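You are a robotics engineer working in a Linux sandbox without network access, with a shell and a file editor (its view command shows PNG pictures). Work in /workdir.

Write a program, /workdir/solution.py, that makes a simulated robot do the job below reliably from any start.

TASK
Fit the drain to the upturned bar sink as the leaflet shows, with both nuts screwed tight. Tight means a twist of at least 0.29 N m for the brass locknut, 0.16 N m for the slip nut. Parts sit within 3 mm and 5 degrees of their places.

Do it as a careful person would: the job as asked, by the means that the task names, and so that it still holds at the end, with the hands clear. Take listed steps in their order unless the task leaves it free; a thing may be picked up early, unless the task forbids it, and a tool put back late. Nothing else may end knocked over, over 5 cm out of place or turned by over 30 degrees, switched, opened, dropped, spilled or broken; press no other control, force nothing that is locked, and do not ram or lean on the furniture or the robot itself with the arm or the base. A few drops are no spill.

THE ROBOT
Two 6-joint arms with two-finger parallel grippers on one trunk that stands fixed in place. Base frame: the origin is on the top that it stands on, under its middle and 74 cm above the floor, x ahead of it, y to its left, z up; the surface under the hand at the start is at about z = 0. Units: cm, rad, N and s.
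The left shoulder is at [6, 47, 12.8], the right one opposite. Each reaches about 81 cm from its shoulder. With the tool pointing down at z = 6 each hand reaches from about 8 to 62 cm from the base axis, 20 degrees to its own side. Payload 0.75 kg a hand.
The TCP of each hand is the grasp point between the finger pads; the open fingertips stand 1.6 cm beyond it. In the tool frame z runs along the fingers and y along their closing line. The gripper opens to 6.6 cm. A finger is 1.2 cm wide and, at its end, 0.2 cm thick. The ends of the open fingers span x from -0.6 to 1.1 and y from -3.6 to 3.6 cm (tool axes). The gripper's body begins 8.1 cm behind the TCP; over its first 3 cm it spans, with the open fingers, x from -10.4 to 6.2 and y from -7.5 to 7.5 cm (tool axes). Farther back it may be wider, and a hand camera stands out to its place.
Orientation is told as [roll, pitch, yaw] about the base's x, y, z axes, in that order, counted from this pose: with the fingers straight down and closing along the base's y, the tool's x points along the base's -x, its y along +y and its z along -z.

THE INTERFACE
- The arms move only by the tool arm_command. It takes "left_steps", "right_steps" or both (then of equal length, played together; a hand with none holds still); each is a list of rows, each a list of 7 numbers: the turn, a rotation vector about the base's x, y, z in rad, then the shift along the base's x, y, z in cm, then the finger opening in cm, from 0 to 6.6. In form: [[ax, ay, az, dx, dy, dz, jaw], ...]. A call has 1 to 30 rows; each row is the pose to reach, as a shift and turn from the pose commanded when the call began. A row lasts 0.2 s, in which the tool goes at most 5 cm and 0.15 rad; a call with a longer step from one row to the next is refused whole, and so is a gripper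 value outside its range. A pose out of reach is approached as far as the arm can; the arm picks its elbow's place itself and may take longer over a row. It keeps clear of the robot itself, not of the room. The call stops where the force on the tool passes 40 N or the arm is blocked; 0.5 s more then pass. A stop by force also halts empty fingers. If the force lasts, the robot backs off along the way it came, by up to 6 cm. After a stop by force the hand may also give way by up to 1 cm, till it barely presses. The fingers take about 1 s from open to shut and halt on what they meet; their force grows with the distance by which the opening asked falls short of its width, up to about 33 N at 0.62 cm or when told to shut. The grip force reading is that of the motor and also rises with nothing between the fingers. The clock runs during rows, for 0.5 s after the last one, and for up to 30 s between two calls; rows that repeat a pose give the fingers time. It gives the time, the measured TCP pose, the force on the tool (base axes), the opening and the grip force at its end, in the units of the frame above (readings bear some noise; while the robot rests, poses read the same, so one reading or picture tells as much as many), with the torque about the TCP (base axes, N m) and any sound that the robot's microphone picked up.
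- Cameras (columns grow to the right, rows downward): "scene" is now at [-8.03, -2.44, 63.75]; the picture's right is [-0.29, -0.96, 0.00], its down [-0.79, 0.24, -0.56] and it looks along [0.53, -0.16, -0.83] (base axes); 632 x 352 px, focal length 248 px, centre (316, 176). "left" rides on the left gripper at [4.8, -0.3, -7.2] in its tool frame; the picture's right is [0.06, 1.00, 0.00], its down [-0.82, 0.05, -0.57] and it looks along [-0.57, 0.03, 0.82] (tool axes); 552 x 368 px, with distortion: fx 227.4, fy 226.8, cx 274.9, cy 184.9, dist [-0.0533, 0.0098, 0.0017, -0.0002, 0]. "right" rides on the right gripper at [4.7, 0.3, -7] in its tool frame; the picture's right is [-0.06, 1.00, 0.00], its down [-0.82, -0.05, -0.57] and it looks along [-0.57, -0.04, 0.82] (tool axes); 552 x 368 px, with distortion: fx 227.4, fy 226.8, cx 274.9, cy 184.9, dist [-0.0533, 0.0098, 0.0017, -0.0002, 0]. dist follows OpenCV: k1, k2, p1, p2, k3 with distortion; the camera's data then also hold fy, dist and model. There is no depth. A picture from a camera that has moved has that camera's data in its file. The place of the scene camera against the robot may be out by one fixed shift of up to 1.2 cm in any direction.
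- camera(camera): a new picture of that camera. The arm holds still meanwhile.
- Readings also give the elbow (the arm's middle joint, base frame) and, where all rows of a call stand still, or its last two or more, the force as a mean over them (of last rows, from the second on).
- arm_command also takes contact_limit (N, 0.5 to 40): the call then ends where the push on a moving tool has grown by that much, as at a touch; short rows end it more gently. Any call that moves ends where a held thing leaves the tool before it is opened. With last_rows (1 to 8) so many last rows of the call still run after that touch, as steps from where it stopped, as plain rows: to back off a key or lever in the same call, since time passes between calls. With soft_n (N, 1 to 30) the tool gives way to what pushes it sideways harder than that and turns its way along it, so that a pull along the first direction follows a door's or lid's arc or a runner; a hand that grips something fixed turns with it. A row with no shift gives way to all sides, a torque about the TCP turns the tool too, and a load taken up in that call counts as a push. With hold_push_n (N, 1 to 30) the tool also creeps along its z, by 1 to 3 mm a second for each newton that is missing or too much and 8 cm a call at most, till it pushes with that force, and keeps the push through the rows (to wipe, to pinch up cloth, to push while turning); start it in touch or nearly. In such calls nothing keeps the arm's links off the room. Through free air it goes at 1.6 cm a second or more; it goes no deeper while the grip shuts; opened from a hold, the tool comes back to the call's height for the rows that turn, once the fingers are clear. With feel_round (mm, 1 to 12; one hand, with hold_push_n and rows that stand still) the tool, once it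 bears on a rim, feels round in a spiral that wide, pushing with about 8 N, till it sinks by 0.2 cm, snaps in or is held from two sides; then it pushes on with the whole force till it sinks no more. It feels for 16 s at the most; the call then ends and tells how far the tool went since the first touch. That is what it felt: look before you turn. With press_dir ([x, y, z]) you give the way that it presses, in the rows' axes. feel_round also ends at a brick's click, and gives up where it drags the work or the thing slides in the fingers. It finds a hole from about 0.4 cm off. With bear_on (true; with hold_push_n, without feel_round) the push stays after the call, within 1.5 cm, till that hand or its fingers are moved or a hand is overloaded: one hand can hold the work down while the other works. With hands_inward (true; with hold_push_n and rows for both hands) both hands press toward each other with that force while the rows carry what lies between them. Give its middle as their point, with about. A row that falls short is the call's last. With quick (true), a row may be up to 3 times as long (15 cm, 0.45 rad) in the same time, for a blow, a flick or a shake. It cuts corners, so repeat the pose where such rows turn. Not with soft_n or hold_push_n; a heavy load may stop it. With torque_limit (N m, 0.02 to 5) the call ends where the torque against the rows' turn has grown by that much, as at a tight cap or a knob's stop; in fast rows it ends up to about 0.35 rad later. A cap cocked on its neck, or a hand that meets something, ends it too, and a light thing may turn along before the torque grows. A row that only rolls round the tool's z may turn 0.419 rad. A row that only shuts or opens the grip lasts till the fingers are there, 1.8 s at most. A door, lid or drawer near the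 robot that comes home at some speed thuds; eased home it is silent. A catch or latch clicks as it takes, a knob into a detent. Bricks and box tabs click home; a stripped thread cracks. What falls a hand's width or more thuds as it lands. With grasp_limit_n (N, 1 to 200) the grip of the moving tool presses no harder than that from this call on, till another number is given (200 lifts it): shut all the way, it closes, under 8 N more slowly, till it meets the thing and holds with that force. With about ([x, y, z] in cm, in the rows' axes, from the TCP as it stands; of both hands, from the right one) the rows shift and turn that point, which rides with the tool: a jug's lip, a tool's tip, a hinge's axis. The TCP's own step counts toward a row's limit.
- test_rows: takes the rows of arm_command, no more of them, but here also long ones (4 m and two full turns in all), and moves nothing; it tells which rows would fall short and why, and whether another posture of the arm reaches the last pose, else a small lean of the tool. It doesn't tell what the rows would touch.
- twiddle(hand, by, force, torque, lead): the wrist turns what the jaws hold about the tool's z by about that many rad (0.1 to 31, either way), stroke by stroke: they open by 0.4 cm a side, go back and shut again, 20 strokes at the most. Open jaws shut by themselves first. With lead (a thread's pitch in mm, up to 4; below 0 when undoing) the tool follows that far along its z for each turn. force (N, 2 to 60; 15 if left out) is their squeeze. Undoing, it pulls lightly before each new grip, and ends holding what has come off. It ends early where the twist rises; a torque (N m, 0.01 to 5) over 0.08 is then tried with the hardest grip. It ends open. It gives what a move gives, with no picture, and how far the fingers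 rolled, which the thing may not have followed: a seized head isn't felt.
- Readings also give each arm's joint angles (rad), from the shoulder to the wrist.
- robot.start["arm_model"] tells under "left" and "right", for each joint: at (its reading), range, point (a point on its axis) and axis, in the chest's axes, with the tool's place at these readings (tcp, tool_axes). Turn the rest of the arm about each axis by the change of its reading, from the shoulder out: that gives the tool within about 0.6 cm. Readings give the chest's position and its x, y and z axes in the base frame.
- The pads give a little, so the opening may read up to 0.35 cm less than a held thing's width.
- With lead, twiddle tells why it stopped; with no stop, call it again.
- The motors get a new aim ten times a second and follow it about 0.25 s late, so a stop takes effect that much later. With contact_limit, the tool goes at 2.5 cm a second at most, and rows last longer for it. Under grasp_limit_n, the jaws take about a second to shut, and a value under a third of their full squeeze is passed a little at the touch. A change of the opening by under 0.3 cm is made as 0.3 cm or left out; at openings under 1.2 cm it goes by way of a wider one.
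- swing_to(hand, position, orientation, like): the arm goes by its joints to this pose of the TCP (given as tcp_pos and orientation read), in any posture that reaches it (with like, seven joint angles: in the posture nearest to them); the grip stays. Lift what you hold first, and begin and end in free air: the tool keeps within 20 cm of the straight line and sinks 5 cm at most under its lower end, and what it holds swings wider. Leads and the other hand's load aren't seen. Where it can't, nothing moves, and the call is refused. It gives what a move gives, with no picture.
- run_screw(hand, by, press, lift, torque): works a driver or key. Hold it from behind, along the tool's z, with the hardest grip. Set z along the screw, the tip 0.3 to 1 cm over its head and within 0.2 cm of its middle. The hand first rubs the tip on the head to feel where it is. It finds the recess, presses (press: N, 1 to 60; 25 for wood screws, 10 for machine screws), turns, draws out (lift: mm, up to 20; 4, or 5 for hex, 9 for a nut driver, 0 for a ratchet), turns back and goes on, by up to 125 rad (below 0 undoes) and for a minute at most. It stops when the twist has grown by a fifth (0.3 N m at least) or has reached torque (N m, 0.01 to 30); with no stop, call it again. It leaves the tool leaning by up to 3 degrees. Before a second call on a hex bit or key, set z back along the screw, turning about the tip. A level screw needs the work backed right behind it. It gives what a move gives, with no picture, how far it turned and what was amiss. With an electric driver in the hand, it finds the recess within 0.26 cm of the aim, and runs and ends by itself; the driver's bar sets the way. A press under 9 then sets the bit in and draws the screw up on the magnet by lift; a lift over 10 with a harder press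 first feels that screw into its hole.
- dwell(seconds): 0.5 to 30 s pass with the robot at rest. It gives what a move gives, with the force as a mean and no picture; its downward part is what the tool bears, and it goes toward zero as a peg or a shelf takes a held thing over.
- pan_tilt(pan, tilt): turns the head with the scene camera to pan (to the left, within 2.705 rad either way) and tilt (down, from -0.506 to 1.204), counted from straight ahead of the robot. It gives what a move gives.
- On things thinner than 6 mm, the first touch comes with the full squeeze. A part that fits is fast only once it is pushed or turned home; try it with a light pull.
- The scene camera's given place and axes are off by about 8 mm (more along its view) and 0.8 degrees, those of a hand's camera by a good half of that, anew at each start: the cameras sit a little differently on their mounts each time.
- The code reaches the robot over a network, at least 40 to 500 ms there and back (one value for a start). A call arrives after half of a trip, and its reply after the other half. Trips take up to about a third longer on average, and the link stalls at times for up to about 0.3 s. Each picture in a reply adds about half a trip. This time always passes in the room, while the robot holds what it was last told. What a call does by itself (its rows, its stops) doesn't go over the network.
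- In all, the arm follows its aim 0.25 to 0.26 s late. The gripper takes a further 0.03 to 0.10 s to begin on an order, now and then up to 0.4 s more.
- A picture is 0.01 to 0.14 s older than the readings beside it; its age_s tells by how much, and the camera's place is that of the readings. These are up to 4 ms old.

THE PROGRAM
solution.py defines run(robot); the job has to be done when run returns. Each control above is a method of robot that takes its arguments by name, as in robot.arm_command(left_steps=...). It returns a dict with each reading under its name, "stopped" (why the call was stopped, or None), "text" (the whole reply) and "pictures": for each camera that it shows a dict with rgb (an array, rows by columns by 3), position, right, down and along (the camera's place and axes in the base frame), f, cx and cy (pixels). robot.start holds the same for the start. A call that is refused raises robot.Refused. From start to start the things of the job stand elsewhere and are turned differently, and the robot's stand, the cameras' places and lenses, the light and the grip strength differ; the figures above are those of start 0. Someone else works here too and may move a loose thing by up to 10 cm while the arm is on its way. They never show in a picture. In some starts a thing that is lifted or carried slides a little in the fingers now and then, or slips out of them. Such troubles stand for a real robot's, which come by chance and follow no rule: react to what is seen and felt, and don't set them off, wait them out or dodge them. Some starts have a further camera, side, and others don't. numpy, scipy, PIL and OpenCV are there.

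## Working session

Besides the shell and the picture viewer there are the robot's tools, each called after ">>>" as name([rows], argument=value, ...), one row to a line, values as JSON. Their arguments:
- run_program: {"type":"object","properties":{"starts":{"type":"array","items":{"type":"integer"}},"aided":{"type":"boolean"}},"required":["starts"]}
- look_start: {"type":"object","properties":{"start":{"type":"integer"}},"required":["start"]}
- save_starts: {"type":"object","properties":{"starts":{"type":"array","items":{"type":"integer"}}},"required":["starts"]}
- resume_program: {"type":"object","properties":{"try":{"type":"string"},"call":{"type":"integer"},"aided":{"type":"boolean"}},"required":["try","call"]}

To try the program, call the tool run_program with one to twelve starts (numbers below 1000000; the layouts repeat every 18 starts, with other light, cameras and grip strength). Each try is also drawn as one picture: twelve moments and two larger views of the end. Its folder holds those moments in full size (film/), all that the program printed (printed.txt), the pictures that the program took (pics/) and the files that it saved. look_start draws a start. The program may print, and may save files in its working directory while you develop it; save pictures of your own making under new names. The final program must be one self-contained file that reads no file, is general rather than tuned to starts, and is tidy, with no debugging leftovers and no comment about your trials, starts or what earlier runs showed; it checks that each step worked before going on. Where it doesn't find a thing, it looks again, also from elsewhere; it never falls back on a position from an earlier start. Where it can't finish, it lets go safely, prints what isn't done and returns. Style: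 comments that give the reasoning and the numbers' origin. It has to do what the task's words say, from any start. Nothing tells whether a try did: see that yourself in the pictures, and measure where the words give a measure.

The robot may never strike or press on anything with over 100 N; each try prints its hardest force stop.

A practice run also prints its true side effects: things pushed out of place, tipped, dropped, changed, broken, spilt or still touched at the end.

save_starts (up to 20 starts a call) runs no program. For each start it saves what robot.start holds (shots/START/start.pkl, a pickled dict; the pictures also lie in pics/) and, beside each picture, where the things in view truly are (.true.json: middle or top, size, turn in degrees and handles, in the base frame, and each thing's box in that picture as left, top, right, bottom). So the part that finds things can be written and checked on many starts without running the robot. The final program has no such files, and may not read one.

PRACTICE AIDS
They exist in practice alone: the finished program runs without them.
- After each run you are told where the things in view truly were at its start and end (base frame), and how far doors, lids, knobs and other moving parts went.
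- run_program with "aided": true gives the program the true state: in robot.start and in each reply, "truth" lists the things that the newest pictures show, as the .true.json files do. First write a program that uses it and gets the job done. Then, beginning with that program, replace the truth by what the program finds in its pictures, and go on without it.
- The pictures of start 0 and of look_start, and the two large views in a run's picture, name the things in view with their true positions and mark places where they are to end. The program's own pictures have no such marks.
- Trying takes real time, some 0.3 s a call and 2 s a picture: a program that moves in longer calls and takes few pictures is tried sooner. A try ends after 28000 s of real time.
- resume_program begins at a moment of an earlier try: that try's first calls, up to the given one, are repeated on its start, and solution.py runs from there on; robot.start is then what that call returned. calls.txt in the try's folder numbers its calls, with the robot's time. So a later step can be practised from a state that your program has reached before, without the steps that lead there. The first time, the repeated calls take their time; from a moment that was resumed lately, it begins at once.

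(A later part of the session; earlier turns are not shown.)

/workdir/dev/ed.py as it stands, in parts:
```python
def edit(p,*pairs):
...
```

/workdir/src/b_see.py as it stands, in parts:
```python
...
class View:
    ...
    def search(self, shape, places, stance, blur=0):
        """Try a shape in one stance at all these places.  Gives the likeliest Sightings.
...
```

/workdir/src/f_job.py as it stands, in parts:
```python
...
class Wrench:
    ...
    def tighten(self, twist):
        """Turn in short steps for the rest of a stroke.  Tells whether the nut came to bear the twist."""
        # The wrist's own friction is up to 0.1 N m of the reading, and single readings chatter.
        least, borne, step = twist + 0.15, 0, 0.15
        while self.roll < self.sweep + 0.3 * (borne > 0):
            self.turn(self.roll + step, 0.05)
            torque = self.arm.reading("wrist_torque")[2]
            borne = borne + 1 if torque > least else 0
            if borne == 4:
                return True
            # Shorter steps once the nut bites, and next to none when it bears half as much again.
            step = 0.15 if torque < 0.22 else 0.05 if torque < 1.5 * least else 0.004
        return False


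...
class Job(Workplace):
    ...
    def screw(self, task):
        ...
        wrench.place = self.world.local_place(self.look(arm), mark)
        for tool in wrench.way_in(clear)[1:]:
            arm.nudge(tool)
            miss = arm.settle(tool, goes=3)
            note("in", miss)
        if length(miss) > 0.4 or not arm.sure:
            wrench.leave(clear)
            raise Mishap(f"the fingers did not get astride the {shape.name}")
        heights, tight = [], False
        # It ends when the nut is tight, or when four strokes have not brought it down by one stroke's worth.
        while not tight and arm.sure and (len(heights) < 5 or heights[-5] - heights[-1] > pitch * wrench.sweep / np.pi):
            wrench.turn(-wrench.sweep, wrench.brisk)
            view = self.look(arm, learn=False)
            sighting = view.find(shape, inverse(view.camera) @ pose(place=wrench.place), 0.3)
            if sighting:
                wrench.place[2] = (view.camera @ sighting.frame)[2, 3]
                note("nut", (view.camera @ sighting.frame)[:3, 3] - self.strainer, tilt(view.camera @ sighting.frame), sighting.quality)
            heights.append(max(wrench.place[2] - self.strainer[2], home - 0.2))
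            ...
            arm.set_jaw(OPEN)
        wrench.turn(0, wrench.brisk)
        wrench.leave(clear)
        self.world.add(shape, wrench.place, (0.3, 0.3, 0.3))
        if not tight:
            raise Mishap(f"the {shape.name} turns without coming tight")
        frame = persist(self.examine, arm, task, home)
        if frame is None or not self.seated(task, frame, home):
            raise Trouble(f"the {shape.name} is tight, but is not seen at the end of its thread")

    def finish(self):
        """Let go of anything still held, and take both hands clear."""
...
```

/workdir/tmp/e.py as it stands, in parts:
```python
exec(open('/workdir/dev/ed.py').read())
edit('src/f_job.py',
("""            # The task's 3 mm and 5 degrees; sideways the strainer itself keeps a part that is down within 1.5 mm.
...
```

```bash
cd /workdir; cp solution.py /workdir/dev/solution_027.py; ls runs/027_start126 runs/027_start126/film; ls runs/027_start126/pics | head -8; ls runs/027_start126/pics | wc -l; head -c 1500 runs/027_start126/calls.txt; echo; tail -n 30 runs/027_start126/calls.txt | cut -c1-250; cat runs/027_start126/printed.txt
```

```text
runs/027_start126:
calls.txt
film
film.png
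pics
printed.txt
solution.py

runs/027_start126/film:
00_0s.png
01_23s.png
02_49s.png
03_115s.png
04_155s.png
05_201s.png
06_257s.png
07_335s.png
08_419s.png
09_572s.png
10_707s.png
11_843s.png
000_left.json
000_left.png
000_right.json
000_right.png
000_scene.json
000_scene.png
010_left.json
010_left.png
194
1 1.5 s arm_command
2 3.4 s arm_command
3 5.3 s arm_command
4 8.0 s arm_command
5 10.0 s arm_command
6 11.9 s arm_command
7 13.4 s arm_command
8 13.6 s camera
9 16.9 s arm_command
10 17.1 s camera
11 20.3 s arm_command
12 20.5 s camera
13 23.1 s arm_command
14 23.3 s camera
15 25.6 s arm_command
16 25.8 s camera
17 27.9 s arm_command
18 28.1 s camera
19 31.7 s arm_command
20 31.9 s camera
21 34.4 s arm_command
22 34.6 s camera
23 36.6 s arm_command
24 36.9 s camera
25 40.1 s arm_command
26 40.3 s camera
27 43.3 s arm_command
28 45.6 s arm_command
29 45.8 s camera
30 49.0 s arm_command
31 49.2 s camera
32 52.5 s arm_command
33 52.7 s camera
34 55.3 s arm_command
35 55.5 s camera
36 57.8 s arm_command
37 58.0 s camera
38 60.0 s arm_command
39 60.2 s camera
40 63.9 s arm_command
41 64.1 s camera
42 66.5 s arm_command
43 66.7 s camera
44 68.8 s arm_command
45 69.0 s camera
46 72.2 s arm_command
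47 72.4 s camera
48 75.5 s arm_command
49 109.4 s arm_command
50 109.6 s camera
51 112.3 s arm_command
52 112.5 s camera
53 115.2 s arm_command
54 115.4 s camera
55 118.4 s arm_command
56 118.6 s camera
57 122.9 s arm_command
58 127.1 s arm_command
59 127.3 s camera
60 130.1 s arm_command
61 130.2 s camera
62 132.9 s arm_command
63 133.1 s camera
64 136.1 s arm_command
65 136.3 s camera
66 145.8 s arm_command
67 146.0 s camera
68 148.5 s arm_command
69 149.7 s arm_command
70 150.8 s arm_command
71 151.9 s arm_command
72 153.0 s arm_command
73 154.6 s arm_command
74 155.7 s arm_command
75 1
448 794.9 s arm_command
449 796.0 s arm_command
450 797.7 s arm_command
451 799.4 s arm_command
452 800.9 s arm_command
453 802.4 s arm_command
454 804.0 s arm_command
455 805.5 s arm_command
456 807.0 s arm_command
457 808.3 s arm_command
458 811.0 s arm_command
459 811.2 s camera
460 812.8 s arm_command
461 814.3 s arm_command
462 815.8 s arm_command
463 817.3 s arm_command
464 819.0 s arm_command
465 820.3 s arm_command
466 821.6 s arm_command
467 823.0 s arm_command
468 824.3 s arm_command
469 825.6 s arm_command
470 826.9 s arm_command
471 828.2 s arm_command
472 829.5 s arm_command
473 831.7 s arm_command
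474 834.8 s arm_command
475 837.5 s arm_command
476 837.6 s camera
477 842.6 s arm_command
Going at it again: the pressure cup slipped out of the fingers.
The drain is fitted: each part was seen in its place, and both nuts are tight.
```

View /workdir/runs/027_start126/film.png

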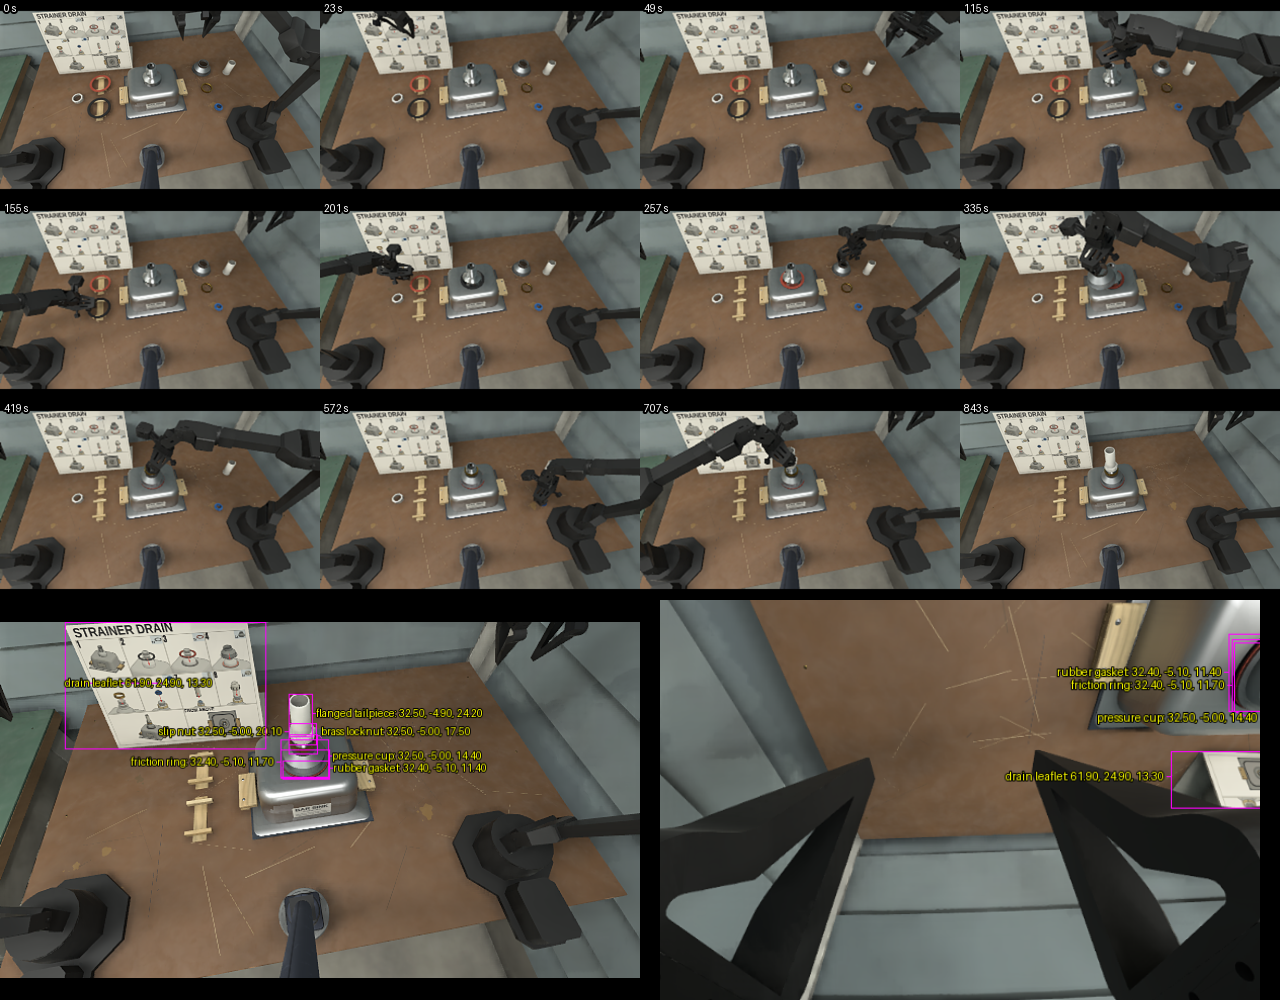

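```bash
cd /workdir && cat dev/mont.py; F=""; for s in $(seq 126 137); do F="$F $(ls runs/027_start$s/pics/*_left.png runs/027_start$s/pics/*_right.png | sort | tail -n 1)"; done; echo $F; python3 dev/mont.py tmp/last027.png 4 0.7 1 $F
python3 - <<'EOF'
import glob,cv2,numpy as np
# for each try: the picture in which blue lies nearest to where the examine pose puts the part, after the washer was let go
out=[]
for s in range(126,138):
    fs=sorted(f for f in glob.glob(f'/workdir/runs/027_start{s}/pics/*.png') if 'scene' not in f)
    rows=[]
    for f in fs:
        im=cv2.imread(f).astype(float)+8
        b=(np.log(im[...,0])-np.log(im[...,2])>0.55)&(im[...,0]>60)
        ys,xs=np.nonzero(b)
        rows.append((f.split('/')[-1],len(xs),(int(np.median(xs)),int(np.median(ys))) if len(xs) else None))
    print(s,[r for r in rows if r[1]>600])
EOF
```

```text
import sys,cv2,numpy as np,glob
# usage: mont.py out cols scale rot files...
out,cols,sc,rot=sys.argv[1],int(sys.argv[2]),float(sys.argv[3]),int(sys.argv[4])
ims=[]
for f in sys.argv[5:]:
    im=cv2.imread(f)
    if rot: im=im[::-1,::-1].copy()
    im=cv2.resize(im,None,fx=sc,fy=sc,interpolation=cv2.INTER_CUBIC)
    cv2.putText(im,f.split('/')[-1][:-4],(5,18),0,0.55,(0,255,255),2)
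    ims.append(im)
h=max(i.shape[0] for i in ims);w=max(i.shape[1] for i in ims)
ims=[cv2.copyMakeBorder(i,0,h-i.shape[0],0,w-i.shape[1],0) for i in ims]
while len(ims)%cols: ims.append(np.zeros_like(ims[0]))
cv2.imwrite(out,np.vstack([np.hstack(ims[i:i+cols]) for i in range(0,len(ims),cols)]))
runs/027_start126/pics/523_right.png runs/027_start127/pics/489_left.png runs/027_start128/pics/484_left.png runs/027_start129/pics/442_left.png runs/027_start130/pics/483_left.png runs/027_start131/pics/524_right.png runs/027_start132/pics/492_right.png runs/027_start133/pics/482_left.png runs/027_start134/pics/437_left.png runs/027_start135/pics/490_left.png runs/027_start136/pics/554_left.png runs/027_start137/pics/513_right.png
126 [('010_left.png', 798, (517, 144)), ('352_right.png', 2249, (267, 109)), ('361_right.png', 3913, (267, 143)), ('363_right.png', 1648, (282, 157)), ('370_right.png', 1939, (281, 150)), ('375_right.png', 2201, (282, 143)), ('380_right.png', 2335, (262, 113)), ('399_right.png', 2528, (343, 87))]
127 [('073_left.png', 719, (81, 14)), ('198_right.png', 1709, (513, 22)), ('211_right.png', 2007, (517, 29)), ('246_right.png', 909, (497, 76)), ('251_right.png', 916, (496, 76)), ('257_right.png', 899, (500, 75)), ('262_right.png', 934, (501, 76)), ('267_right.png', 932, (500, 77)), ('273_right.png', 948, (501, 78)), ('278_right.png', 936, (505, 76)), ('283_right.png', 974, (502, 77)), ('297_right.png', 969, (500, 79)), ('323_right.png', 2494, (269, 113)), ('330_right.png', 5222, (271, 145)), ('333_right.png', 4394, (268, 140)), ('337_right.png', 4597, (269, 140)), ('339_right.png', 4223, (271, 138)), ('343_right.png', 2515, (273, 115)), ('361_right.png', 1719, (339, 78))]
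128 [('203_right.png', 1879, (538, 62)), ('317_right.png', 1289, (282, 130)), ('328_right.png', 4169, (285, 169)), ('332_right.png', 4083, (272, 136)), ('340_right.png', 4588, (275, 139)), ('346_right.png', 4537, (274, 139)), ('352_right.png', 2779, (273, 114)), ('362_right.png', 4055, (179, 51)), ('365_right.png', 1080, (273, 42))]
129 [('295_right.png', 2603, (270, 103)), ('301_right.png', 4757, (267, 152)), ('304_right.png', 4389, (264, 154)), ('307_right.png', 4417, (263, 151)), ('309_right.png', 4788, (265, 151)), ('313_right.png', 2511, (273, 117)), ('325_right.png', 4112, (170, 25)), ('330_right.png', 2413, (268, 23))]
130 [('010_left.png', 919, (525, 139)), ('318_right.png', 2273, (273, 104)), ('331_right.png', 3643, (262, 157)), ('334_right.png', 4427, (270, 157)), ('338_right.png', 4201, (271, 153)), ('340_right.png', 4547, (272, 153)), ('344_right.png', 2803, (275, 120)), ('355_right.png', 3308, (190, 73)), ('359_right.png', 1115, (273, 60))]
131 [('000_left.png', 1185, (511, 111)), ('010_left.png', 1074, (531, 102)), ('338_right.png', 2405, (276, 120)), ('350_right.png', 4360, (273, 157)), ('352_right.png', 3568, (273, 152)), ('362_right.png', 3745, (269, 152)), ('368_right.png', 3619, (270, 152)), ('372_right.png', 2376, (275, 128)), ('383_right.png', 2270, (206, 125))]
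132 [('236_right.png', 1098, (516, 46)), ('242_right.png', 1144, (522, 45)), ('247_right.png', 1162, (521, 46)), ('253_right.png', 1150, (523, 47)), ('258_right.png', 1131, (520, 46)), ('263_right.png', 1150, (521, 46)), ('269_right.png', 1156, (522, 46)), ('274_right.png', 1194, (521, 47)), ('293_right.png', 1183, (523, 48)), ('325_right.png', 2592, (272, 111)), ('337_right.png', 5119, (274, 147)), ('339_right.png', 4127, (273, 142)), ('343_right.png', 4168, (273, 141)), ('345_right.png', 4270, (272, 142)), ('349_right.png', 2478, (274, 122)), ('359_right.png', 2539, (199, 99)), ('368_right.png', 680, (276, 74))]
133 [('063_right.png', 637, (120, 36)), ('076_left.png', 622, (434, 46)), ('227_right.png', 986, (40, 13)), ('232_right.png', 853, (92, 24)), ('333_right.png', 1765, (272, 107)), ('345_right.png', 2865, (258, 141)), ('347_right.png', 3505, (264, 141)), ('351_right.png', 3050, (263, 139)), ('355_right.png', 3607, (264, 137)), ('359_right.png', 2030, (270, 109)), ('372_right.png', 2399, (337, 32)), ('375_right.png', 1132, (274, 40)), ('386_left.png', 1298, (509, 311))]
134 [('213_right.png', 786, (37, 59)), ('303_right.png', 1433, (287, 151)), ('307_right.png', 3193, (277, 151)), ('311_right.png', 3144, (277, 150)), ('313_right.png', 3277, (276, 151)), ('317_right.png', 2193, (281, 126)), ('329_right.png', 1442, (343, 76)), ('332_right.png', 642, (279, 79))]
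135 [('213_right.png', 652, (475, 85)), ('220_right.png', 800, (492, 86)), ('316_right.png', 2262, (267, 101)), ('330_right.png', 3243, (259, 134)), ('332_right.png', 3242, (260, 134)), ('339_right.png', 3283, (261, 134)), ('342_right.png', 3226, (261, 133)), ('347_right.png', 2333, (264, 113)), ('358_right.png', 1435, (329, 83))]
136 [('011_left.png', 814, (541, 139)), ('365_right.png', 784, (285, 98)), ('373_right.png', 2105, (278, 136)), ('375_right.png', 4968, (263, 139)), ('382_right.png', 4759, (267, 137)), ('386_right.png', 4643, (267, 137)), ('391_right.png', 2895, (274, 116)), ('400_right.png', 2099, (339, 69)), ('410_right.png', 629, (266, 62))]
137 [('000_left.png', 673, (509, 154)), ('348_right.png', 2509, (267, 109)), ('361_right.png', 4704, (262, 151)), ('364_right.png', 3487, (261, 144)), ('368_right.png', 3719, (262, 144)), ('372_right.png', 3736, (261, 145)), ('376_right.png', 2415, (267, 117)), ('390_right.png', 2000, (337, 85)), ('393_right.png', 611, (267, 80))]
```

```bash
cd /workdir && F=""; for p in 126:380 127:343 128:352 129:313 130:344 131:372 132:349 133:359 134:317 135:347 136:391 137:376; do F="$F runs/027_start${p%:*}/pics/${p#*:}_right.png"; done; python3 dev/mont.py tmp/washer027.png 4 0.7 1 $F
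```

```text
(no output)
```

View /workdir/tmp/last027.png

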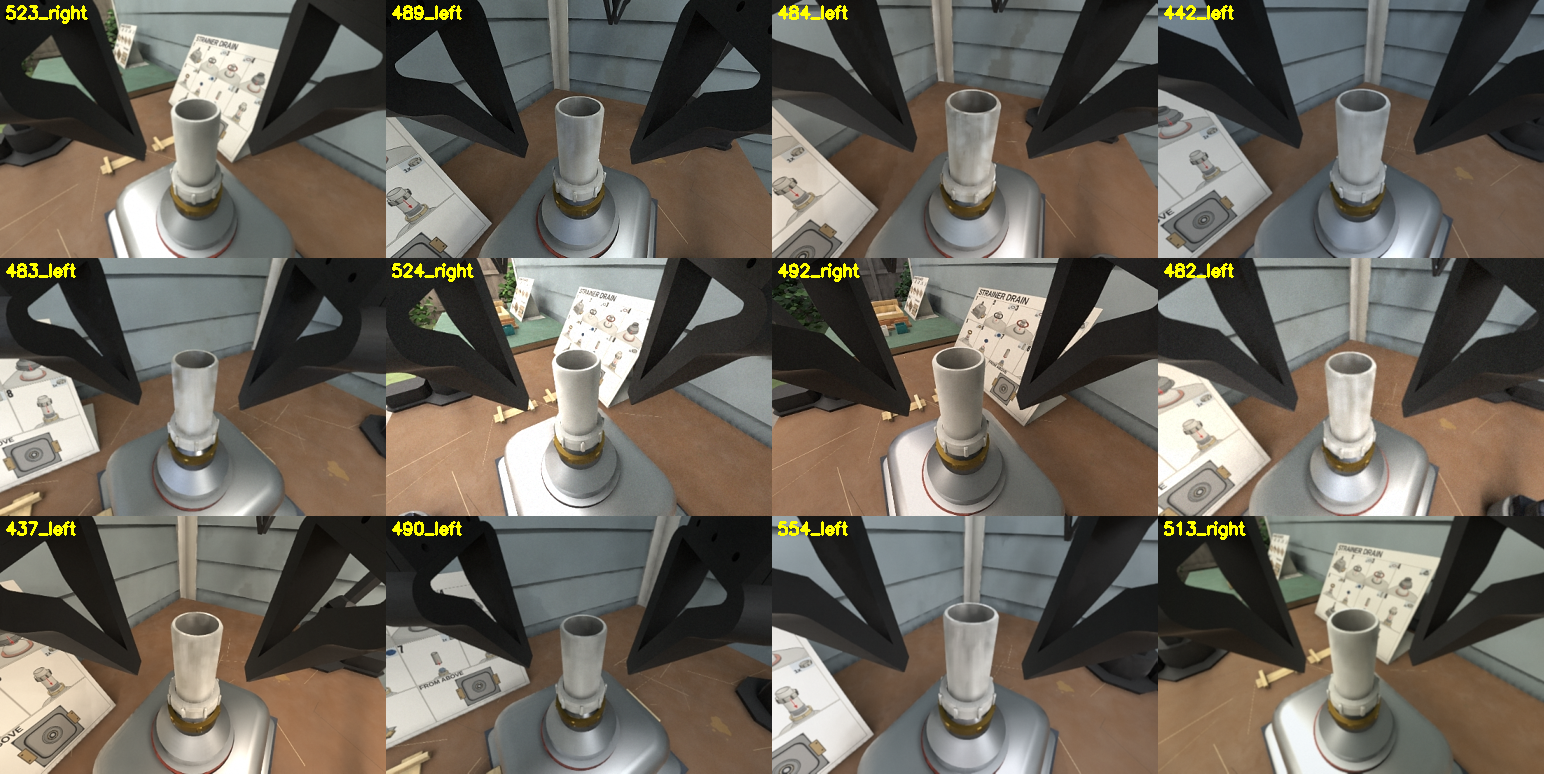

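View /workdir/tmp/washer027.png

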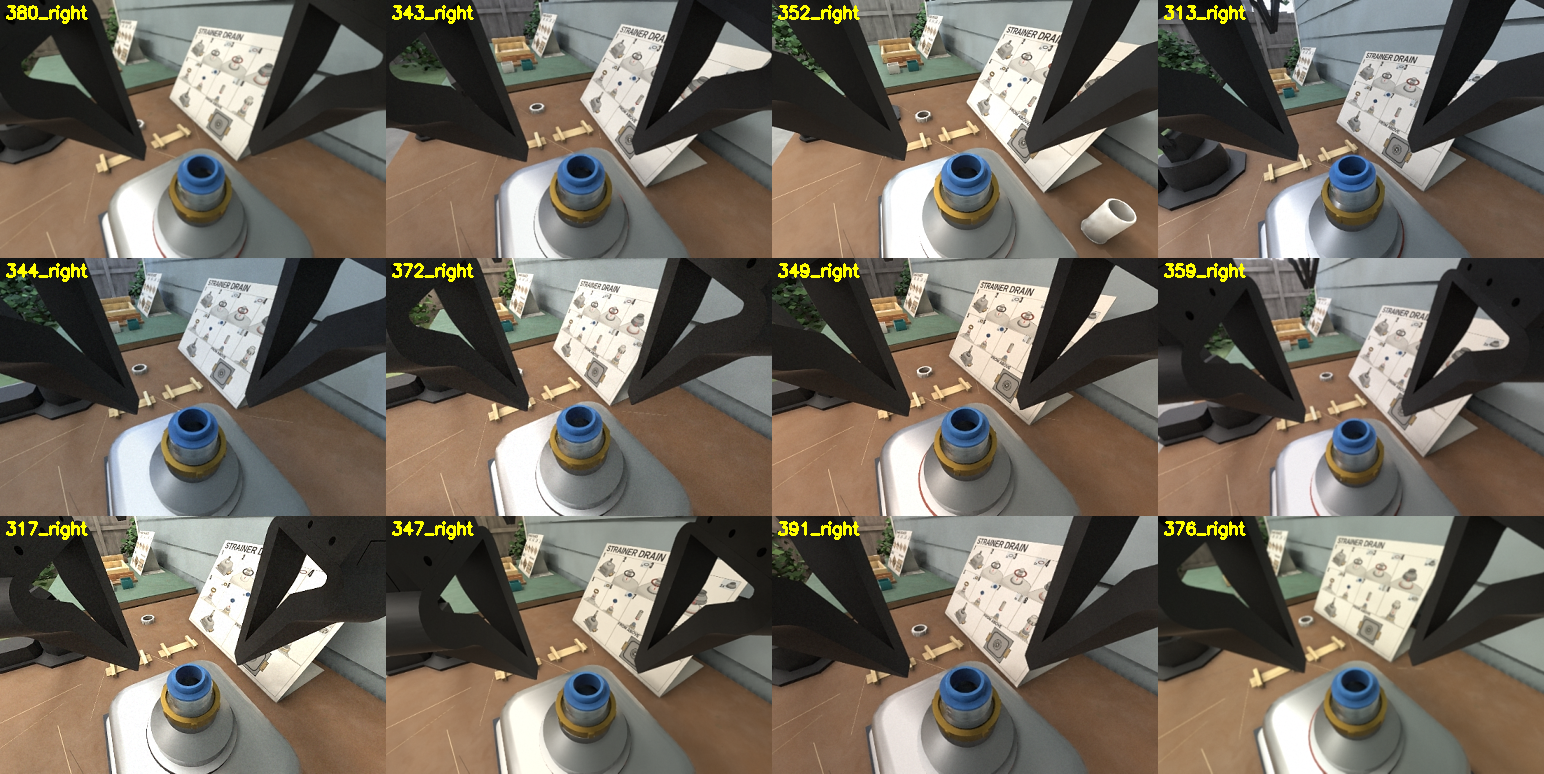

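```bash
cd /workdir && for s in 104 107 110; do echo "== $s"; grep -E "turn|nut \[|screw" runs/023_start$s/log.txt | cut -c1-150 | awk '/screw/{print; next} {a[NR]=$0} {print}' | tail -n 70 | cut -c1-130 | awk 'NR>0' | tail -n 24; done
```

```text
== 104
  [c425 1547s] turn -0.112 lag 0.016 [ 0.16 -0.06  0.07] [ 2.1 -6.4  5. ] [ 0.064 -0.111 -0.237] 5.2
  [c427 1553s] turn 0.038 lag 0.007 [ 0.09 -0.23  0.06] [ 1.6 -2.4  0.9] [ 0.044 -0.14  -0.239] 5.12
  [c428 1555s] turn 0.188 lag 0.007 [-0.11 -0.43  0.1 ] [-0.2  0.1 -1.1] [ 0.034 -0.14  -0.239] 5.12
  [c429 1558s] turn 0.338 lag 0.006 [-0.01 -0.26  0.04] [ 0.3 -2.5 -0.3] [ 0.025 -0.14  -0.247] 5.12
  [c430 1561s] turn 0.488 lag 0.004 [-0.17 -0.54  0.11] [-0.1  2.8 -0.1] [ 0.015 -0.141 -0.246] 5.12
  [c431 1563s] turn 0.638 lag 0.008 [-0.24 -0.5   0.06] [-1.2  1.1 -1.5] [-0.006 -0.141 -0.277] 5.12
  [c432 1566s] turn 0.788 lag 0.011 [-0.18 -0.32  0.08] [ 0.  -0.9  0.4] [-0.015 -0.15  -0.275] 5.12
  [c433 1569s] turn 0.938 lag 0.011 [-0.3  -0.36  0.06] [0.5 0.  0.2] [-0.025 -0.141 -0.283] 5.12
  [c434 1572s] turn 1.088 lag 0.011 [-0.4  -0.4   0.09] [ 0.3 -0.2  0.5] [-0.034 -0.14  -0.283] 5.12
  [c435 1576s] turn 1.238 lag 0.009 [-0.5  -0.38  0.07] [-1.6  1.7 -0.1] [-0.045 -0.131 -0.292] 5.12
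  [c436 1578s] turn 1.388 lag 0.011 [-0.6  -0.37  0.08] [-1.6  2.4  0.4] [-0.054 -0.13  -0.289] 5.12
  [c437 1581s] turn 1.538 lag 0.004 [-0.51 -0.3   0.06] [-1.1  2.5 -0.1] [-0.054 -0.12  -0.298] 5.12
  [c439 1585s] turn -1.5 lag -0.013 [0.06 0.01 0.01] [ 2.1 -4.9  2.4] [-0.036 -0.061 -0.276] 6.59
  [c440 1586s] nut [-0.077 -0.041 -0.738] 0.007 0.901
  [c442 1593s] turn -1.35 lag 0.008 [-0.52 -0.19  0.08] [-1.1  0.   0. ] [-0.063 -0.17  -0.267] 5.18
  [c443 1595s] turn -1.2 lag 0.003 [-0.31 -0.17  0.09] [-2.6  2.6 -1.9] [-0.074 -0.16  -0.276] 5.18
  [c444 1598s] turn -1.05 lag 0.01 [-0.46  0.    0.07] [-1.   0.5  0.1] [-0.084 -0.15  -0.284] 5.18
  [c445 1600s] turn -0.9 lag 0.013 [-0.37 -0.06  0.21] [-0.8  2.6  0.6] [-0.094 -0.14  -0.283] 5.18
  [c446 1602s] turn -0.75 lag 0.016 [ 0.03 -0.13  0.28] [-0.7  0.8  0.5] [-0.087 -0.101 -0.297] 5.18
  [c447 1604s] turn -0.7 lag 0.017 [-0.04 -0.16  0.34] [-1.   0.9  0.2] [-0.097 -0.101 -0.297] 5.18
  [c448 1606s] turn -0.65 lag 0.015 [-0.07 -0.14  0.35] [-0.6  0.5  0.8] [-0.097 -0.091 -0.306] 5.18
  [c449 1609s] turn -0.6 lag 0.019 [-0.16 -0.17  0.36] [-1.5  2.6 -2. ] [-0.097 -0.091 -0.306] 5.18
  [c450 1611s] turn -0.55 lag 0.036 [-0.2  -0.05  0.89] [-2.   1.   0.1] [-0.117 -0.081 -0.304] 5.18
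  [c452 1613s] turn 0 lag 0.012 [-0.05  0.01  0.01] [-0.2  0.8 -0.7] [-0.096 -0.041 -0.122] 6.59
== 107
  [c407 1333s] turn 1.5 lag 0.011 [0.1  0.03 0.07] [0.1 0.1 0.3] [ 0.079  0.027 -0.176] 5.54
  [c409 1337s] turn -1.5 lag -0.012 [ 0.03  0.   -0.03] [-0.1 -0.6 -0.7] [ 0.029  0.016 -0.164] 6.59
  [c410 1338s] nut [ 0.035  0.03  -0.59 ] 0.014 0.868
  [c412 1347s] turn 1.423 lag 0.005 [-0.09  0.04  0.07] [0.1 2.4 0.4] [-0.052  0.156 -0.2  ] 5.26
  [c414 1351s] turn -1.5 lag -0.007 [-0.06  0.01 -0.03] [-1.1 -0.5 -1. ] [-0.121 -0.015  0.009] 6.55
  [c415 1352s] nut [ 0.048  0.031 -0.693] 0.015 0.802
  [c417 1357s] turn -1.35 lag 0.004 [-0.11  0.09  0.06] [2.  4.1 1.5] [0.018 0.127 0.013] 5.22
  [c418 1360s] turn -1.2 lag 0.002 [-0.13  0.16  0.08] [2.5 4.2 3.5] [0.028 0.126 0.012] 5.22
  [c419 1363s] turn -1.05 lag 0.007 [-0.05  0.02  0.06] [2. 4. 3.] [0.048 0.127 0.002] 5.22
  [c420 1366s] turn -0.9 lag 0.008 [ 0.02 -0.42  0.06] [0.7 2.4 0.2] [0.078 0.127 0.003] 5.22
  [c421 1370s] turn -0.75 lag 0.01 [-0.01 -0.47  0.04] [1.  3.4 0.9] [0.088 0.127 0.003] 5.22
  [c422 1373s] turn -0.6 lag 0.011 [-0.03 -0.42  0.13] [ 2.   3.4 -0.3] [0.108 0.117 0.003] 5.22
  [c423 1376s] turn -0.45 lag 0.013 [ 0.04 -0.25  0.05] [1.  0.9 0.5] [ 0.128  0.097 -0.007] 5.18
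  [c424 1379s] turn -0.3 lag 0.007 [-0.16 -0.36  0.09] [2.  4.4 0.1] [ 0.128  0.077 -0.027] 5.18
  [c425 1381s] turn -0.15 lag 0.011 [-0.29 -0.52  0.07] [0.9 4.1 0.1] [ 0.138  0.067 -0.037] 5.18
  [c426 1384s] turn -0.0 lag 0.01 [-0.22 -0.52  0.07] [ 0.4  0.7 -0.6] [ 0.139  0.057 -0.047] 5.18
  [c427 1387s] turn 0.15 lag 0.012 [-0.34 -0.39  0.12] [0.8 2.4 0.2] [ 0.149  0.047 -0.056] 5.18
  [c428 1389s] turn 0.3 lag 0.009 [-0.26 -0.28  0.2 ] [ 1.2  2.4 -0.1] [ 0.149  0.027 -0.056] 5.18
  [c429 1392s] turn 0.45 lag 0.018 [-0.31 -0.28  0.29] [ 0.8  0.8 -0.3] [ 0.149  0.017 -0.066] 5.18
  [c430 1394s] turn 0.5 lag 0.016 [-0.31 -0.25  0.35] [1.9 2.  0.4] [ 0.149  0.017 -0.066] 5.18
  [c431 1396s] turn 0.55 lag 0.018 [-0.31 -0.21  0.34] [1.4 1.2 0.5] [ 0.149  0.007 -0.066] 5.18
  [c432 1398s] turn 0.6 lag 0.016 [-0.27 -0.3   0.32] [ 0.1  1.  -0.3] [ 0.149  0.007 -0.066] 5.18
  [c433 1401s] turn 0.65 lag 0.036 [ 0.01 -0.15  0.88] [ 1.6 -0.6 -0.2] [ 0.099 -0.023 -0.066] 5.22
  [c435 1404s] turn 0 lag -0.009 [-0.01 -0.02 -0.05] [-0.7 -1.2 -0.6] [-0.021 -0.014  0.016] 6.59
== 110
  [c414 1563s] turn -1.5 lag -0.017 [-0.05 -0.03 -0.02] [-0.4  3.4 -2.3] [ 0.039  0.03  -0.014] 6.59
  [c415 1564s] nut [-0.032  0.006 -0.366] 0.01 0.83
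  [c417 1569s] turn 1.5 lag 0.009 [0.12 0.09 0.07] [ 0.5 -2.5  1. ] [ 0.03  -0.06  -0.092] 5.5
  [c419 1573s] turn -1.5 lag -0.022 [ 0.04 -0.03 -0.06] [-1.1  1.5 -0.3] [-0.081 -0.071 -0.043] 6.59
  [c420 1574s] nut [-0.032  0.014 -0.455] 0.009 0.809
  [c422 1581s] turn 1.5 lag 0.013 [-0.27 -0.21  0.06] [ 0.9  0.  -1. ] [ 0.179 -0.081 -0.268] 5.26
  [c424 1585s] turn -1.5 lag -0.015 [-0.03 -0.01 -0.04] [-0.4 -1.7  0.4] [ 0.039 -0.153 -0.298] 6.59
  [c425 1586s] nut [-0.029  0.007 -0.554] 0.009 0.859
  [c427 1592s] turn 1.5 lag 0.013 [ 0.   -0.01  0.04] [-1.6  2.3 -2.4] [ 0.125  0.036 -0.385] 5.23
  [c429 1597s] turn -1.5 lag -0.018 [-0.03  0.02 -0.03] [ 1.4 -3.   0.5] [ 0.019 -0.173 -0.13 ] 6.59
  [c430 1599s] nut [-0.012  0.017 -0.677] 0.01 0.77
  [c432 1605s] turn -1.35 lag 0.004 [-0.03 -0.02  0.09] [ 0.4 -0.7  0.6] [-0.034 -0.074 -0.099] 5.42
  [c433 1607s] turn -1.2 lag 0.001 [0.02 0.03 0.08] [-0.2 -1.   1.3] [-0.034 -0.064 -0.107] 5.42
  [c434 1610s] turn -1.05 lag 0.004 [-0.09  0.08  0.1 ] [-2.2  0.7  0.9] [-0.044 -0.044 -0.108] 5.42
  [c435 1614s] turn -0.9 lag 0.003 [-0.14  0.03  0.06] [-1.3  3.2 -0.6] [-0.034 -0.034 -0.109] 5.42
  [c436 1617s] turn -0.75 lag 0.003 [-0.17  0.08  0.1 ] [-1.7  0.7  1.1] [-0.045 -0.014 -0.139] 5.42
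  [c437 1620s] turn -0.6 lag 0.014 [-0.05  0.11  0.27] [ 0.2 -0.9  1.1] [-0.045 -0.004 -0.138] 5.42
  [c438 1622s] turn -0.55 lag 0.011 [-0.12 -0.03  0.23] [-0.1  1.3 -0.4] [-0.045  0.006 -0.139] 5.42
  [c439 1625s] turn -0.5 lag 0.014 [-0.1   0.11  0.25] [-1.2  0.1  0.8] [-0.035  0.006 -0.139] 5.42
  [c440 1626s] turn -0.45 lag 0.01 [-0.07 -0.14  0.34] [-0.9  2.6 -1.2] [-0.035  0.006 -0.14 ] 5.42
  [c441 1628s] turn -0.4 lag 0.015 [-0.03 -0.02  0.36] [-1.2 -1.2  0.2] [-0.035  0.016 -0.138] 5.42
  [c442 1630s] turn -0.35 lag 0.014 [0.06 0.07 0.34] [-0.9 -2.2  1.5] [-0.025  0.016 -0.15 ] 5.42
  [c443 1632s] turn -0.3 lag 0.015 [-0.09 -0.11  0.46] [ 0.2  1.9 -0.1] [-0.025  0.016 -0.148] 5.42
  [c445 1635s] turn 0 lag 0.003 [-0.01  0.01  0.03] [-0.5  0.  -0.5] [ 0.006 -0.024 -0.08 ] 6.59
```

```bash
cd /workdir && grep -E "turn|nut \[|screw" runs/023_start104/log.txt | cut -c1-140 | head -n 48; ls runs/027_start136/pics | grep png | tail -n 32 | tr '\n' ' '
```

```text
  [c65 380s] slip nut [25.385 47.01  -0.003] 7
  [c65 380s] locknut [ 23.413 -24.524  -0.004] 11
  [c161 708s] plan locknut [ 23.408 -24.626  -0.004] right 0.1 0.698 6.6 0.0
  [c168 727s] grip locknut [ 0.067  0.022 -0.04 ] [ 0.037  0.013 -0.039] 5.78 19.1
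      truth c169 brass locknut [23.6, -24.6, 5.0] 0
      truth c171 brass locknut [22.8, 2.2, 22.1] 1
      truth c173 brass locknut [27.4, 0.0, 22.4] 1
      truth c174 brass locknut [27.4, 0.0, 21.2] 1
      truth c177 brass locknut [27.5, 0.1, 19.8] 0
      truth c180 brass locknut [27.5, -0.1, 18.5] 0
  [c185 782s] screw right 0.0 0.518
  [c196 805s] turn -1.5 lag -0.01 [ 0.01 -0.04 -0.05] [ 0.1 -0.4  0.1] [0.013 0.003 0.07 ] 6.59
  [c197 806s] nut [-0.038  0.05  -2.329] 0.009 0.708
  [c199 814s] turn 1.5 lag 0.015 [-0.22  0.06  0.08] [1.  3.2 0.9] [0.032 0.043 0.035] 6.06
  [c201 820s] turn -1.5 lag -0.011 [ 0.03 -0.02 -0.02] [-1.5 -2.8 -1.5] [-0.057 -0.128  0.368] 6.56
  [c202 823s] nut [-0.031  0.064 -2.438] 0.012 0.724
  [c204 829s] turn 1.5 lag 0.011 [-0.06 -0.09  0.11] [ 0.1 -1.1  0.3] [0.053 0.052 0.334] 6.05
  [c206 835s] turn -1.5 lag -0.01 [ 0.03 -0.04 -0.03] [-1.1 -2.6 -2. ] [-0.008 -0.037  0.178] 6.59
  [c207 837s] nut [-0.015  0.063 -2.525] 0.008 0.709
  [c209 845s] turn 1.5 lag 0.008 [ 0.14 -0.07  0.1 ] [-0.4 -1.4  0.4] [-0.009  0.103  0.132] 5.82
  [c211 851s] turn -1.5 lag -0.009 [ 0.    0.02 -0.03] [0.4 2.8 0.9] [-0.019  0.014  0.164] 6.59
  [c212 853s] nut [ 0.006  0.059 -2.579] 0.003 0.713
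  [c214 861s] turn 1.5 lag 0.007 [ 0.12 -0.11  0.08] [-1.2 -2.7  0.1] [0.112 0.014 0.105] 5.84
  [c216 865s] turn -1.5 lag -0.012 [ 0.05 -0.05 -0.04] [-1.6 -3.9 -1.4] [ 0.062 -0.056  0.117] 6.59
  [c217 867s] nut [-0.01   0.04  -2.667] 0.013 0.762
  [c219 875s] turn 1.5 lag 0.011 [-0.22  0.1   0.06] [1.5 5.7 5. ] [-0.1    0.084  0.134] 5.81
  [c221 879s] turn -1.5 lag -0.012 [-0.05  0.02 -0.06] [0.2 0.4 0.5] [-0.069  0.034  0.217] 6.59
  [c222 881s] nut [ 0.012  0.058 -2.771] 0.005 0.764
  [c224 890s] turn 1.5 lag 0.007 [-0.17  0.02  0.1 ] [1.7 3.7 6.2] [ 0.091 -0.025  0.167] 5.86
  [c226 897s] turn -1.5 lag -0.017 [-0.01  0.01 -0.05] [0.9 2.  0.8] [ 0.121 -0.054  0.19 ] 6.59
  [c227 899s] nut [ 0.009  0.044 -2.858] 0.008 0.768
      truth c229 brass locknut [27.5, 0.0, 17.7] 0
  [c229 911s] turn 1.443 lag 0.014 [-0.17  0.03  0.12] [ 1.9  6.1 -0.6] [-0.03   0.066  0.025] 6.06
  [c231 916s] turn -1.5 lag -0.017 [-0.06  0.05 -0.07] [0.5 1.2 0.8] [ 0.021 -0.015  0.295] 6.56
  [c232 918s] nut [ 0.012  0.075 -2.936] 0.009 0.742
  [c234 926s] turn -1.35 lag 0.007 [-0.2   0.04  0.06] [2.4 3.1 2.7] [0.04  0.055 0.283] 5.98
  [c235 931s] turn -1.2 lag 0.004 [ 0.41 -0.33  0.08] [-1.7 -2.7 -0.4] [0.04  0.055 0.284] 5.98
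  [c236 936s] turn -1.05 lag 0.009 [ 0.18 -0.31  0.08] [1.2 1.2 2.4] [0.04  0.055 0.273] 5.98
  [c237 942s] turn -0.9 lag 0.011 [ 0.14 -0.32  0.08] [1.5 3.1 2. ] [0.03  0.055 0.263] 5.98
  [c238 947s] turn -0.75 lag 0.007 [ 0.29 -0.38  0.11] [-1.9 -1.7 -0.1] [0.03  0.055 0.263] 5.98
  [c239 953s] turn -0.6 lag 0.013 [ 0.06 -0.39  0.09] [1.  2.4 1.9] [0.03  0.045 0.263] 5.98
  [c240 958s] turn -0.45 lag 0.011 [ 0.03 -0.38  0.08] [ 0.6  1.  -0.4] [0.03  0.045 0.262] 5.98
  [c241 964s] turn -0.3 lag 0.003 [-0.09 -0.41  0.09] [1.5 2.7 1.7] [0.03  0.045 0.253] 5.98
  [c242 968s] turn -0.15 lag 0.011 [-0.12 -0.47  0.11] [-0.5  1.5 -0.2] [0.03  0.045 0.252] 5.98
  [c243 973s] turn -0.0 lag 0.011 [-0.21 -0.32  0.1 ] [1.3 3.5 2.5] [0.02  0.045 0.253] 5.98
  [c244 978s] turn 0.15 lag 0.01 [-0.23 -0.25  0.09] [2.2 4.4 5.4] [0.02  0.045 0.242] 5.98
  [c245 983s] turn 0.3 lag 0.011 [-0.4  -0.45  0.13] [-0.2  1.8  0.3] [0.01  0.055 0.242] 5.98
  [c246 988s] turn 0.45 lag 0.012 [-0.47 -0.38  0.09] [ 0.4  2.7 -0.1] [0.03  0.015 0.242] 5.98
362_right.png 365_right.png 373_right.png 375_right.png 382_right.png 386_right.png 391_right.png 393_right.png 398_right.png 400_right.png 410_right.png 413_right.png 417_right.png 420_left.png 429_left.png 431_left.png 434_left.png 451_left.png 456_left.png 458_left.png 473_left.png 484_left.png 489_left.png 494_left.png 500_left.png 505_left.png 510_left.png 515_left.png 521_left.png 526_left.png 535_left.png 554_left.png 
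```

```bash
cd /workdir && cat > dev/t60.py <<'EOF'
import glob,re,sys,numpy as np
for f in sorted(g for p in sys.argv[1:] for g in glob.glob(f'/workdir/runs/{p}_start*/log.txt')):
    cur=[];res=[]
    for l in open(f):
        if '] screw ' in l: cur=[]
        m=re.search(r'\] turn (\S+) lag (\S+) \[([^\]]*)\]',l)
        if m: cur.append((float(m.group(1)),float(m.group(3).split()[2])))
        if re.search(r'CHECKPOINT \ds',l): res.append([c[1] for c in cur[-9:-1]])
    print(f.split('/')[-2],*res)
EOF
python3 dev/t60.py 023 022 021
```

```text
021_start72 [0.3, 0.26, 0.27, 0.13, 0.47, 0.68, 0.6, 0.67] [0.24, 0.31, 0.34, 0.31, 0.33, 0.51, 0.42, 0.42]
021_start73 [0.04, 0.11, 0.07, 0.43, 0.65, 0.89, 0.74, 0.68] [0.17, 0.26, 0.28, 0.31, 0.34, 0.35, 0.37, 0.43]
021_start74 [0.1, 0.09, 0.07, 0.1, 0.88, 0.79, 0.73, 0.86] [0.21, 0.27, 0.29, 0.28, 0.32, 0.43, 0.43, 0.48]
021_start75 [0.09, 0.12, 0.11, 0.1, 0.94, 0.81, 0.9, 0.83] [-0.04, 0.13, 0.28, 0.31, 0.32, 0.33, 0.36, 0.71]
021_start76 [0.1, 0.11, 0.07, 0.06, 0.55, 0.53, 0.56, 0.48]
021_start77 [0.09, 0.12, 0.07, 0.12, 0.69, 0.62, 0.74, 0.68] [-0.02, 0.08, -0.04, 0.38, 2.15, 2.14, 2.26, 2.23]
021_start79 [0.1, 0.08, 0.07, 0.06, 0.9, 0.85, 0.89, 0.84] [0.11, 0.06, 0.17, 0.3, 0.36, 0.32, 0.37, 0.54]
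021_start82 [0.53, 0.58, 0.42, 0.31, 0.55, 0.68, 0.59, 0.8] [0.19, 0.27, 0.31, 0.31, 0.38, 0.34, 0.76, 0.75]
021_start83
021_start85 [0.08, 0.08, 0.13, 0.11, 0.88, 0.81, 0.86, 0.8] [-0.03, 0.09, 0.0, 0.43, 2.25, 2.17, 2.14, 2.39]
021_start86 [0.42, 0.31, 0.26, 0.16, 0.71, 0.71, 0.66, 0.73] [0.09, 0.19, 0.27, 0.31, 0.36, 0.35, 0.75, 0.62]
021_start88 [0.13, 0.09, 0.1, 0.1, 1.27, 1.22, 1.19, 1.53]
022_start101
022_start103
022_start90
022_start91
022_start92
022_start93
022_start94
022_start95
022_start96
022_start97
022_start98
022_start99
023_start104 [0.52, 0.32, 0.36, 0.37, 0.51, 0.66, 0.63, 0.81] [0.09, 0.07, 0.21, 0.28, 0.34, 0.35, 0.36, 0.89]
023_start105 [0.05, 0.12, 0.09, 0.12, 0.55, 0.76, 0.66, 0.61] [0.28, 0.29, 0.27, 0.29, 0.38, 0.39, 0.43, 0.42]
023_start106 [0.1, 0.07, 0.1, 0.13, 0.76, 0.63, 0.87, 0.81] [0.22, 0.27, 0.22, 0.3, 0.36, 0.34, 0.35, 0.59]
023_start107 [0.1, 0.27, 0.09, 0.08, 0.72, 0.64, 0.83, 0.73] [0.07, 0.12, 0.2, 0.29, 0.35, 0.34, 0.32, 0.88]
023_start108
023_start109 [0.39, 0.38, 0.14, 0.29, 0.7, 0.77, 0.75, 0.86] [0.25, 0.26, 0.28, 0.28, 0.37, 0.33, 0.36, 0.46]
023_start110 [0.56, 0.5, 0.48, 0.39, 0.48, 1.28, 1.2, 1.2] [0.1, 0.27, 0.23, 0.25, 0.34, 0.36, 0.34, 0.46]
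023_start111 [0.11, 0.52, 0.28, 0.15, 0.52, 0.68, 0.63, 0.71] [0.09, 0.14, 0.17, 0.31, 0.36, 0.32, 0.38, 0.34]
023_start112 [0.08, 0.06, 0.07, 0.07, 0.51, 0.65, 0.75, 0.78] [0.08, 0.23, 0.18, 0.31, 0.34, 0.33, 0.59, 0.65]
023_start113 [0.14, 0.06, 0.1, 0.11, 0.86, 0.81, 0.69, 0.64] [0.32, 0.35, 0.34, 0.31, 0.35, 0.53, 0.41, 0.57]
```

```bash
cd /workdir && python3 - <<'EOF'
exec(open('/workdir/dev/ed.py').read())
edit('src/f_job.py',
('''        """Turn in short steps for the rest of a stroke.  Tells whether the nut came to bear the twist."""''',
 '''        """Turn in short steps for the rest of a stroke.  Gives the twist that the nut bears if it is enough, else 0."""'''),
('''        least, borne, step = twist + 0.15, 0, 0.15
        while self.roll < self.sweep + 0.3 * (borne > 0):
''','''        least, borne, step = twist + 0.15, [], 0.15
        while self.roll < self.sweep + 0.3 * bool(borne):
'''),
('''            borne = borne + 1 if torque > least else 0
            if borne == 4:
                return True
''','''            borne = borne + [torque] if torque > least else []
            if len(borne) == 4:
                return np.median(borne)
'''),
('''else 0.004
        return False
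''','''else 0.004
        return 0
'''),
('''        heights, tight = [], False
''','''        heights, tight = [], 0
'''),
('''is tight, but is not seen at the end of its thread")
''','''is tight, but is not seen at the end of its thread")
        print(f"The {shape.name} is home; the wrist read {tight:.2f} N m on it, where {twist} N m is asked.")
'''))
EOF
python3 dev/final.py /tmp/f.py; dev/mk.sh dev/r1.py
```

```text
unused ['run']
undefined []
lines 1984 long []
```

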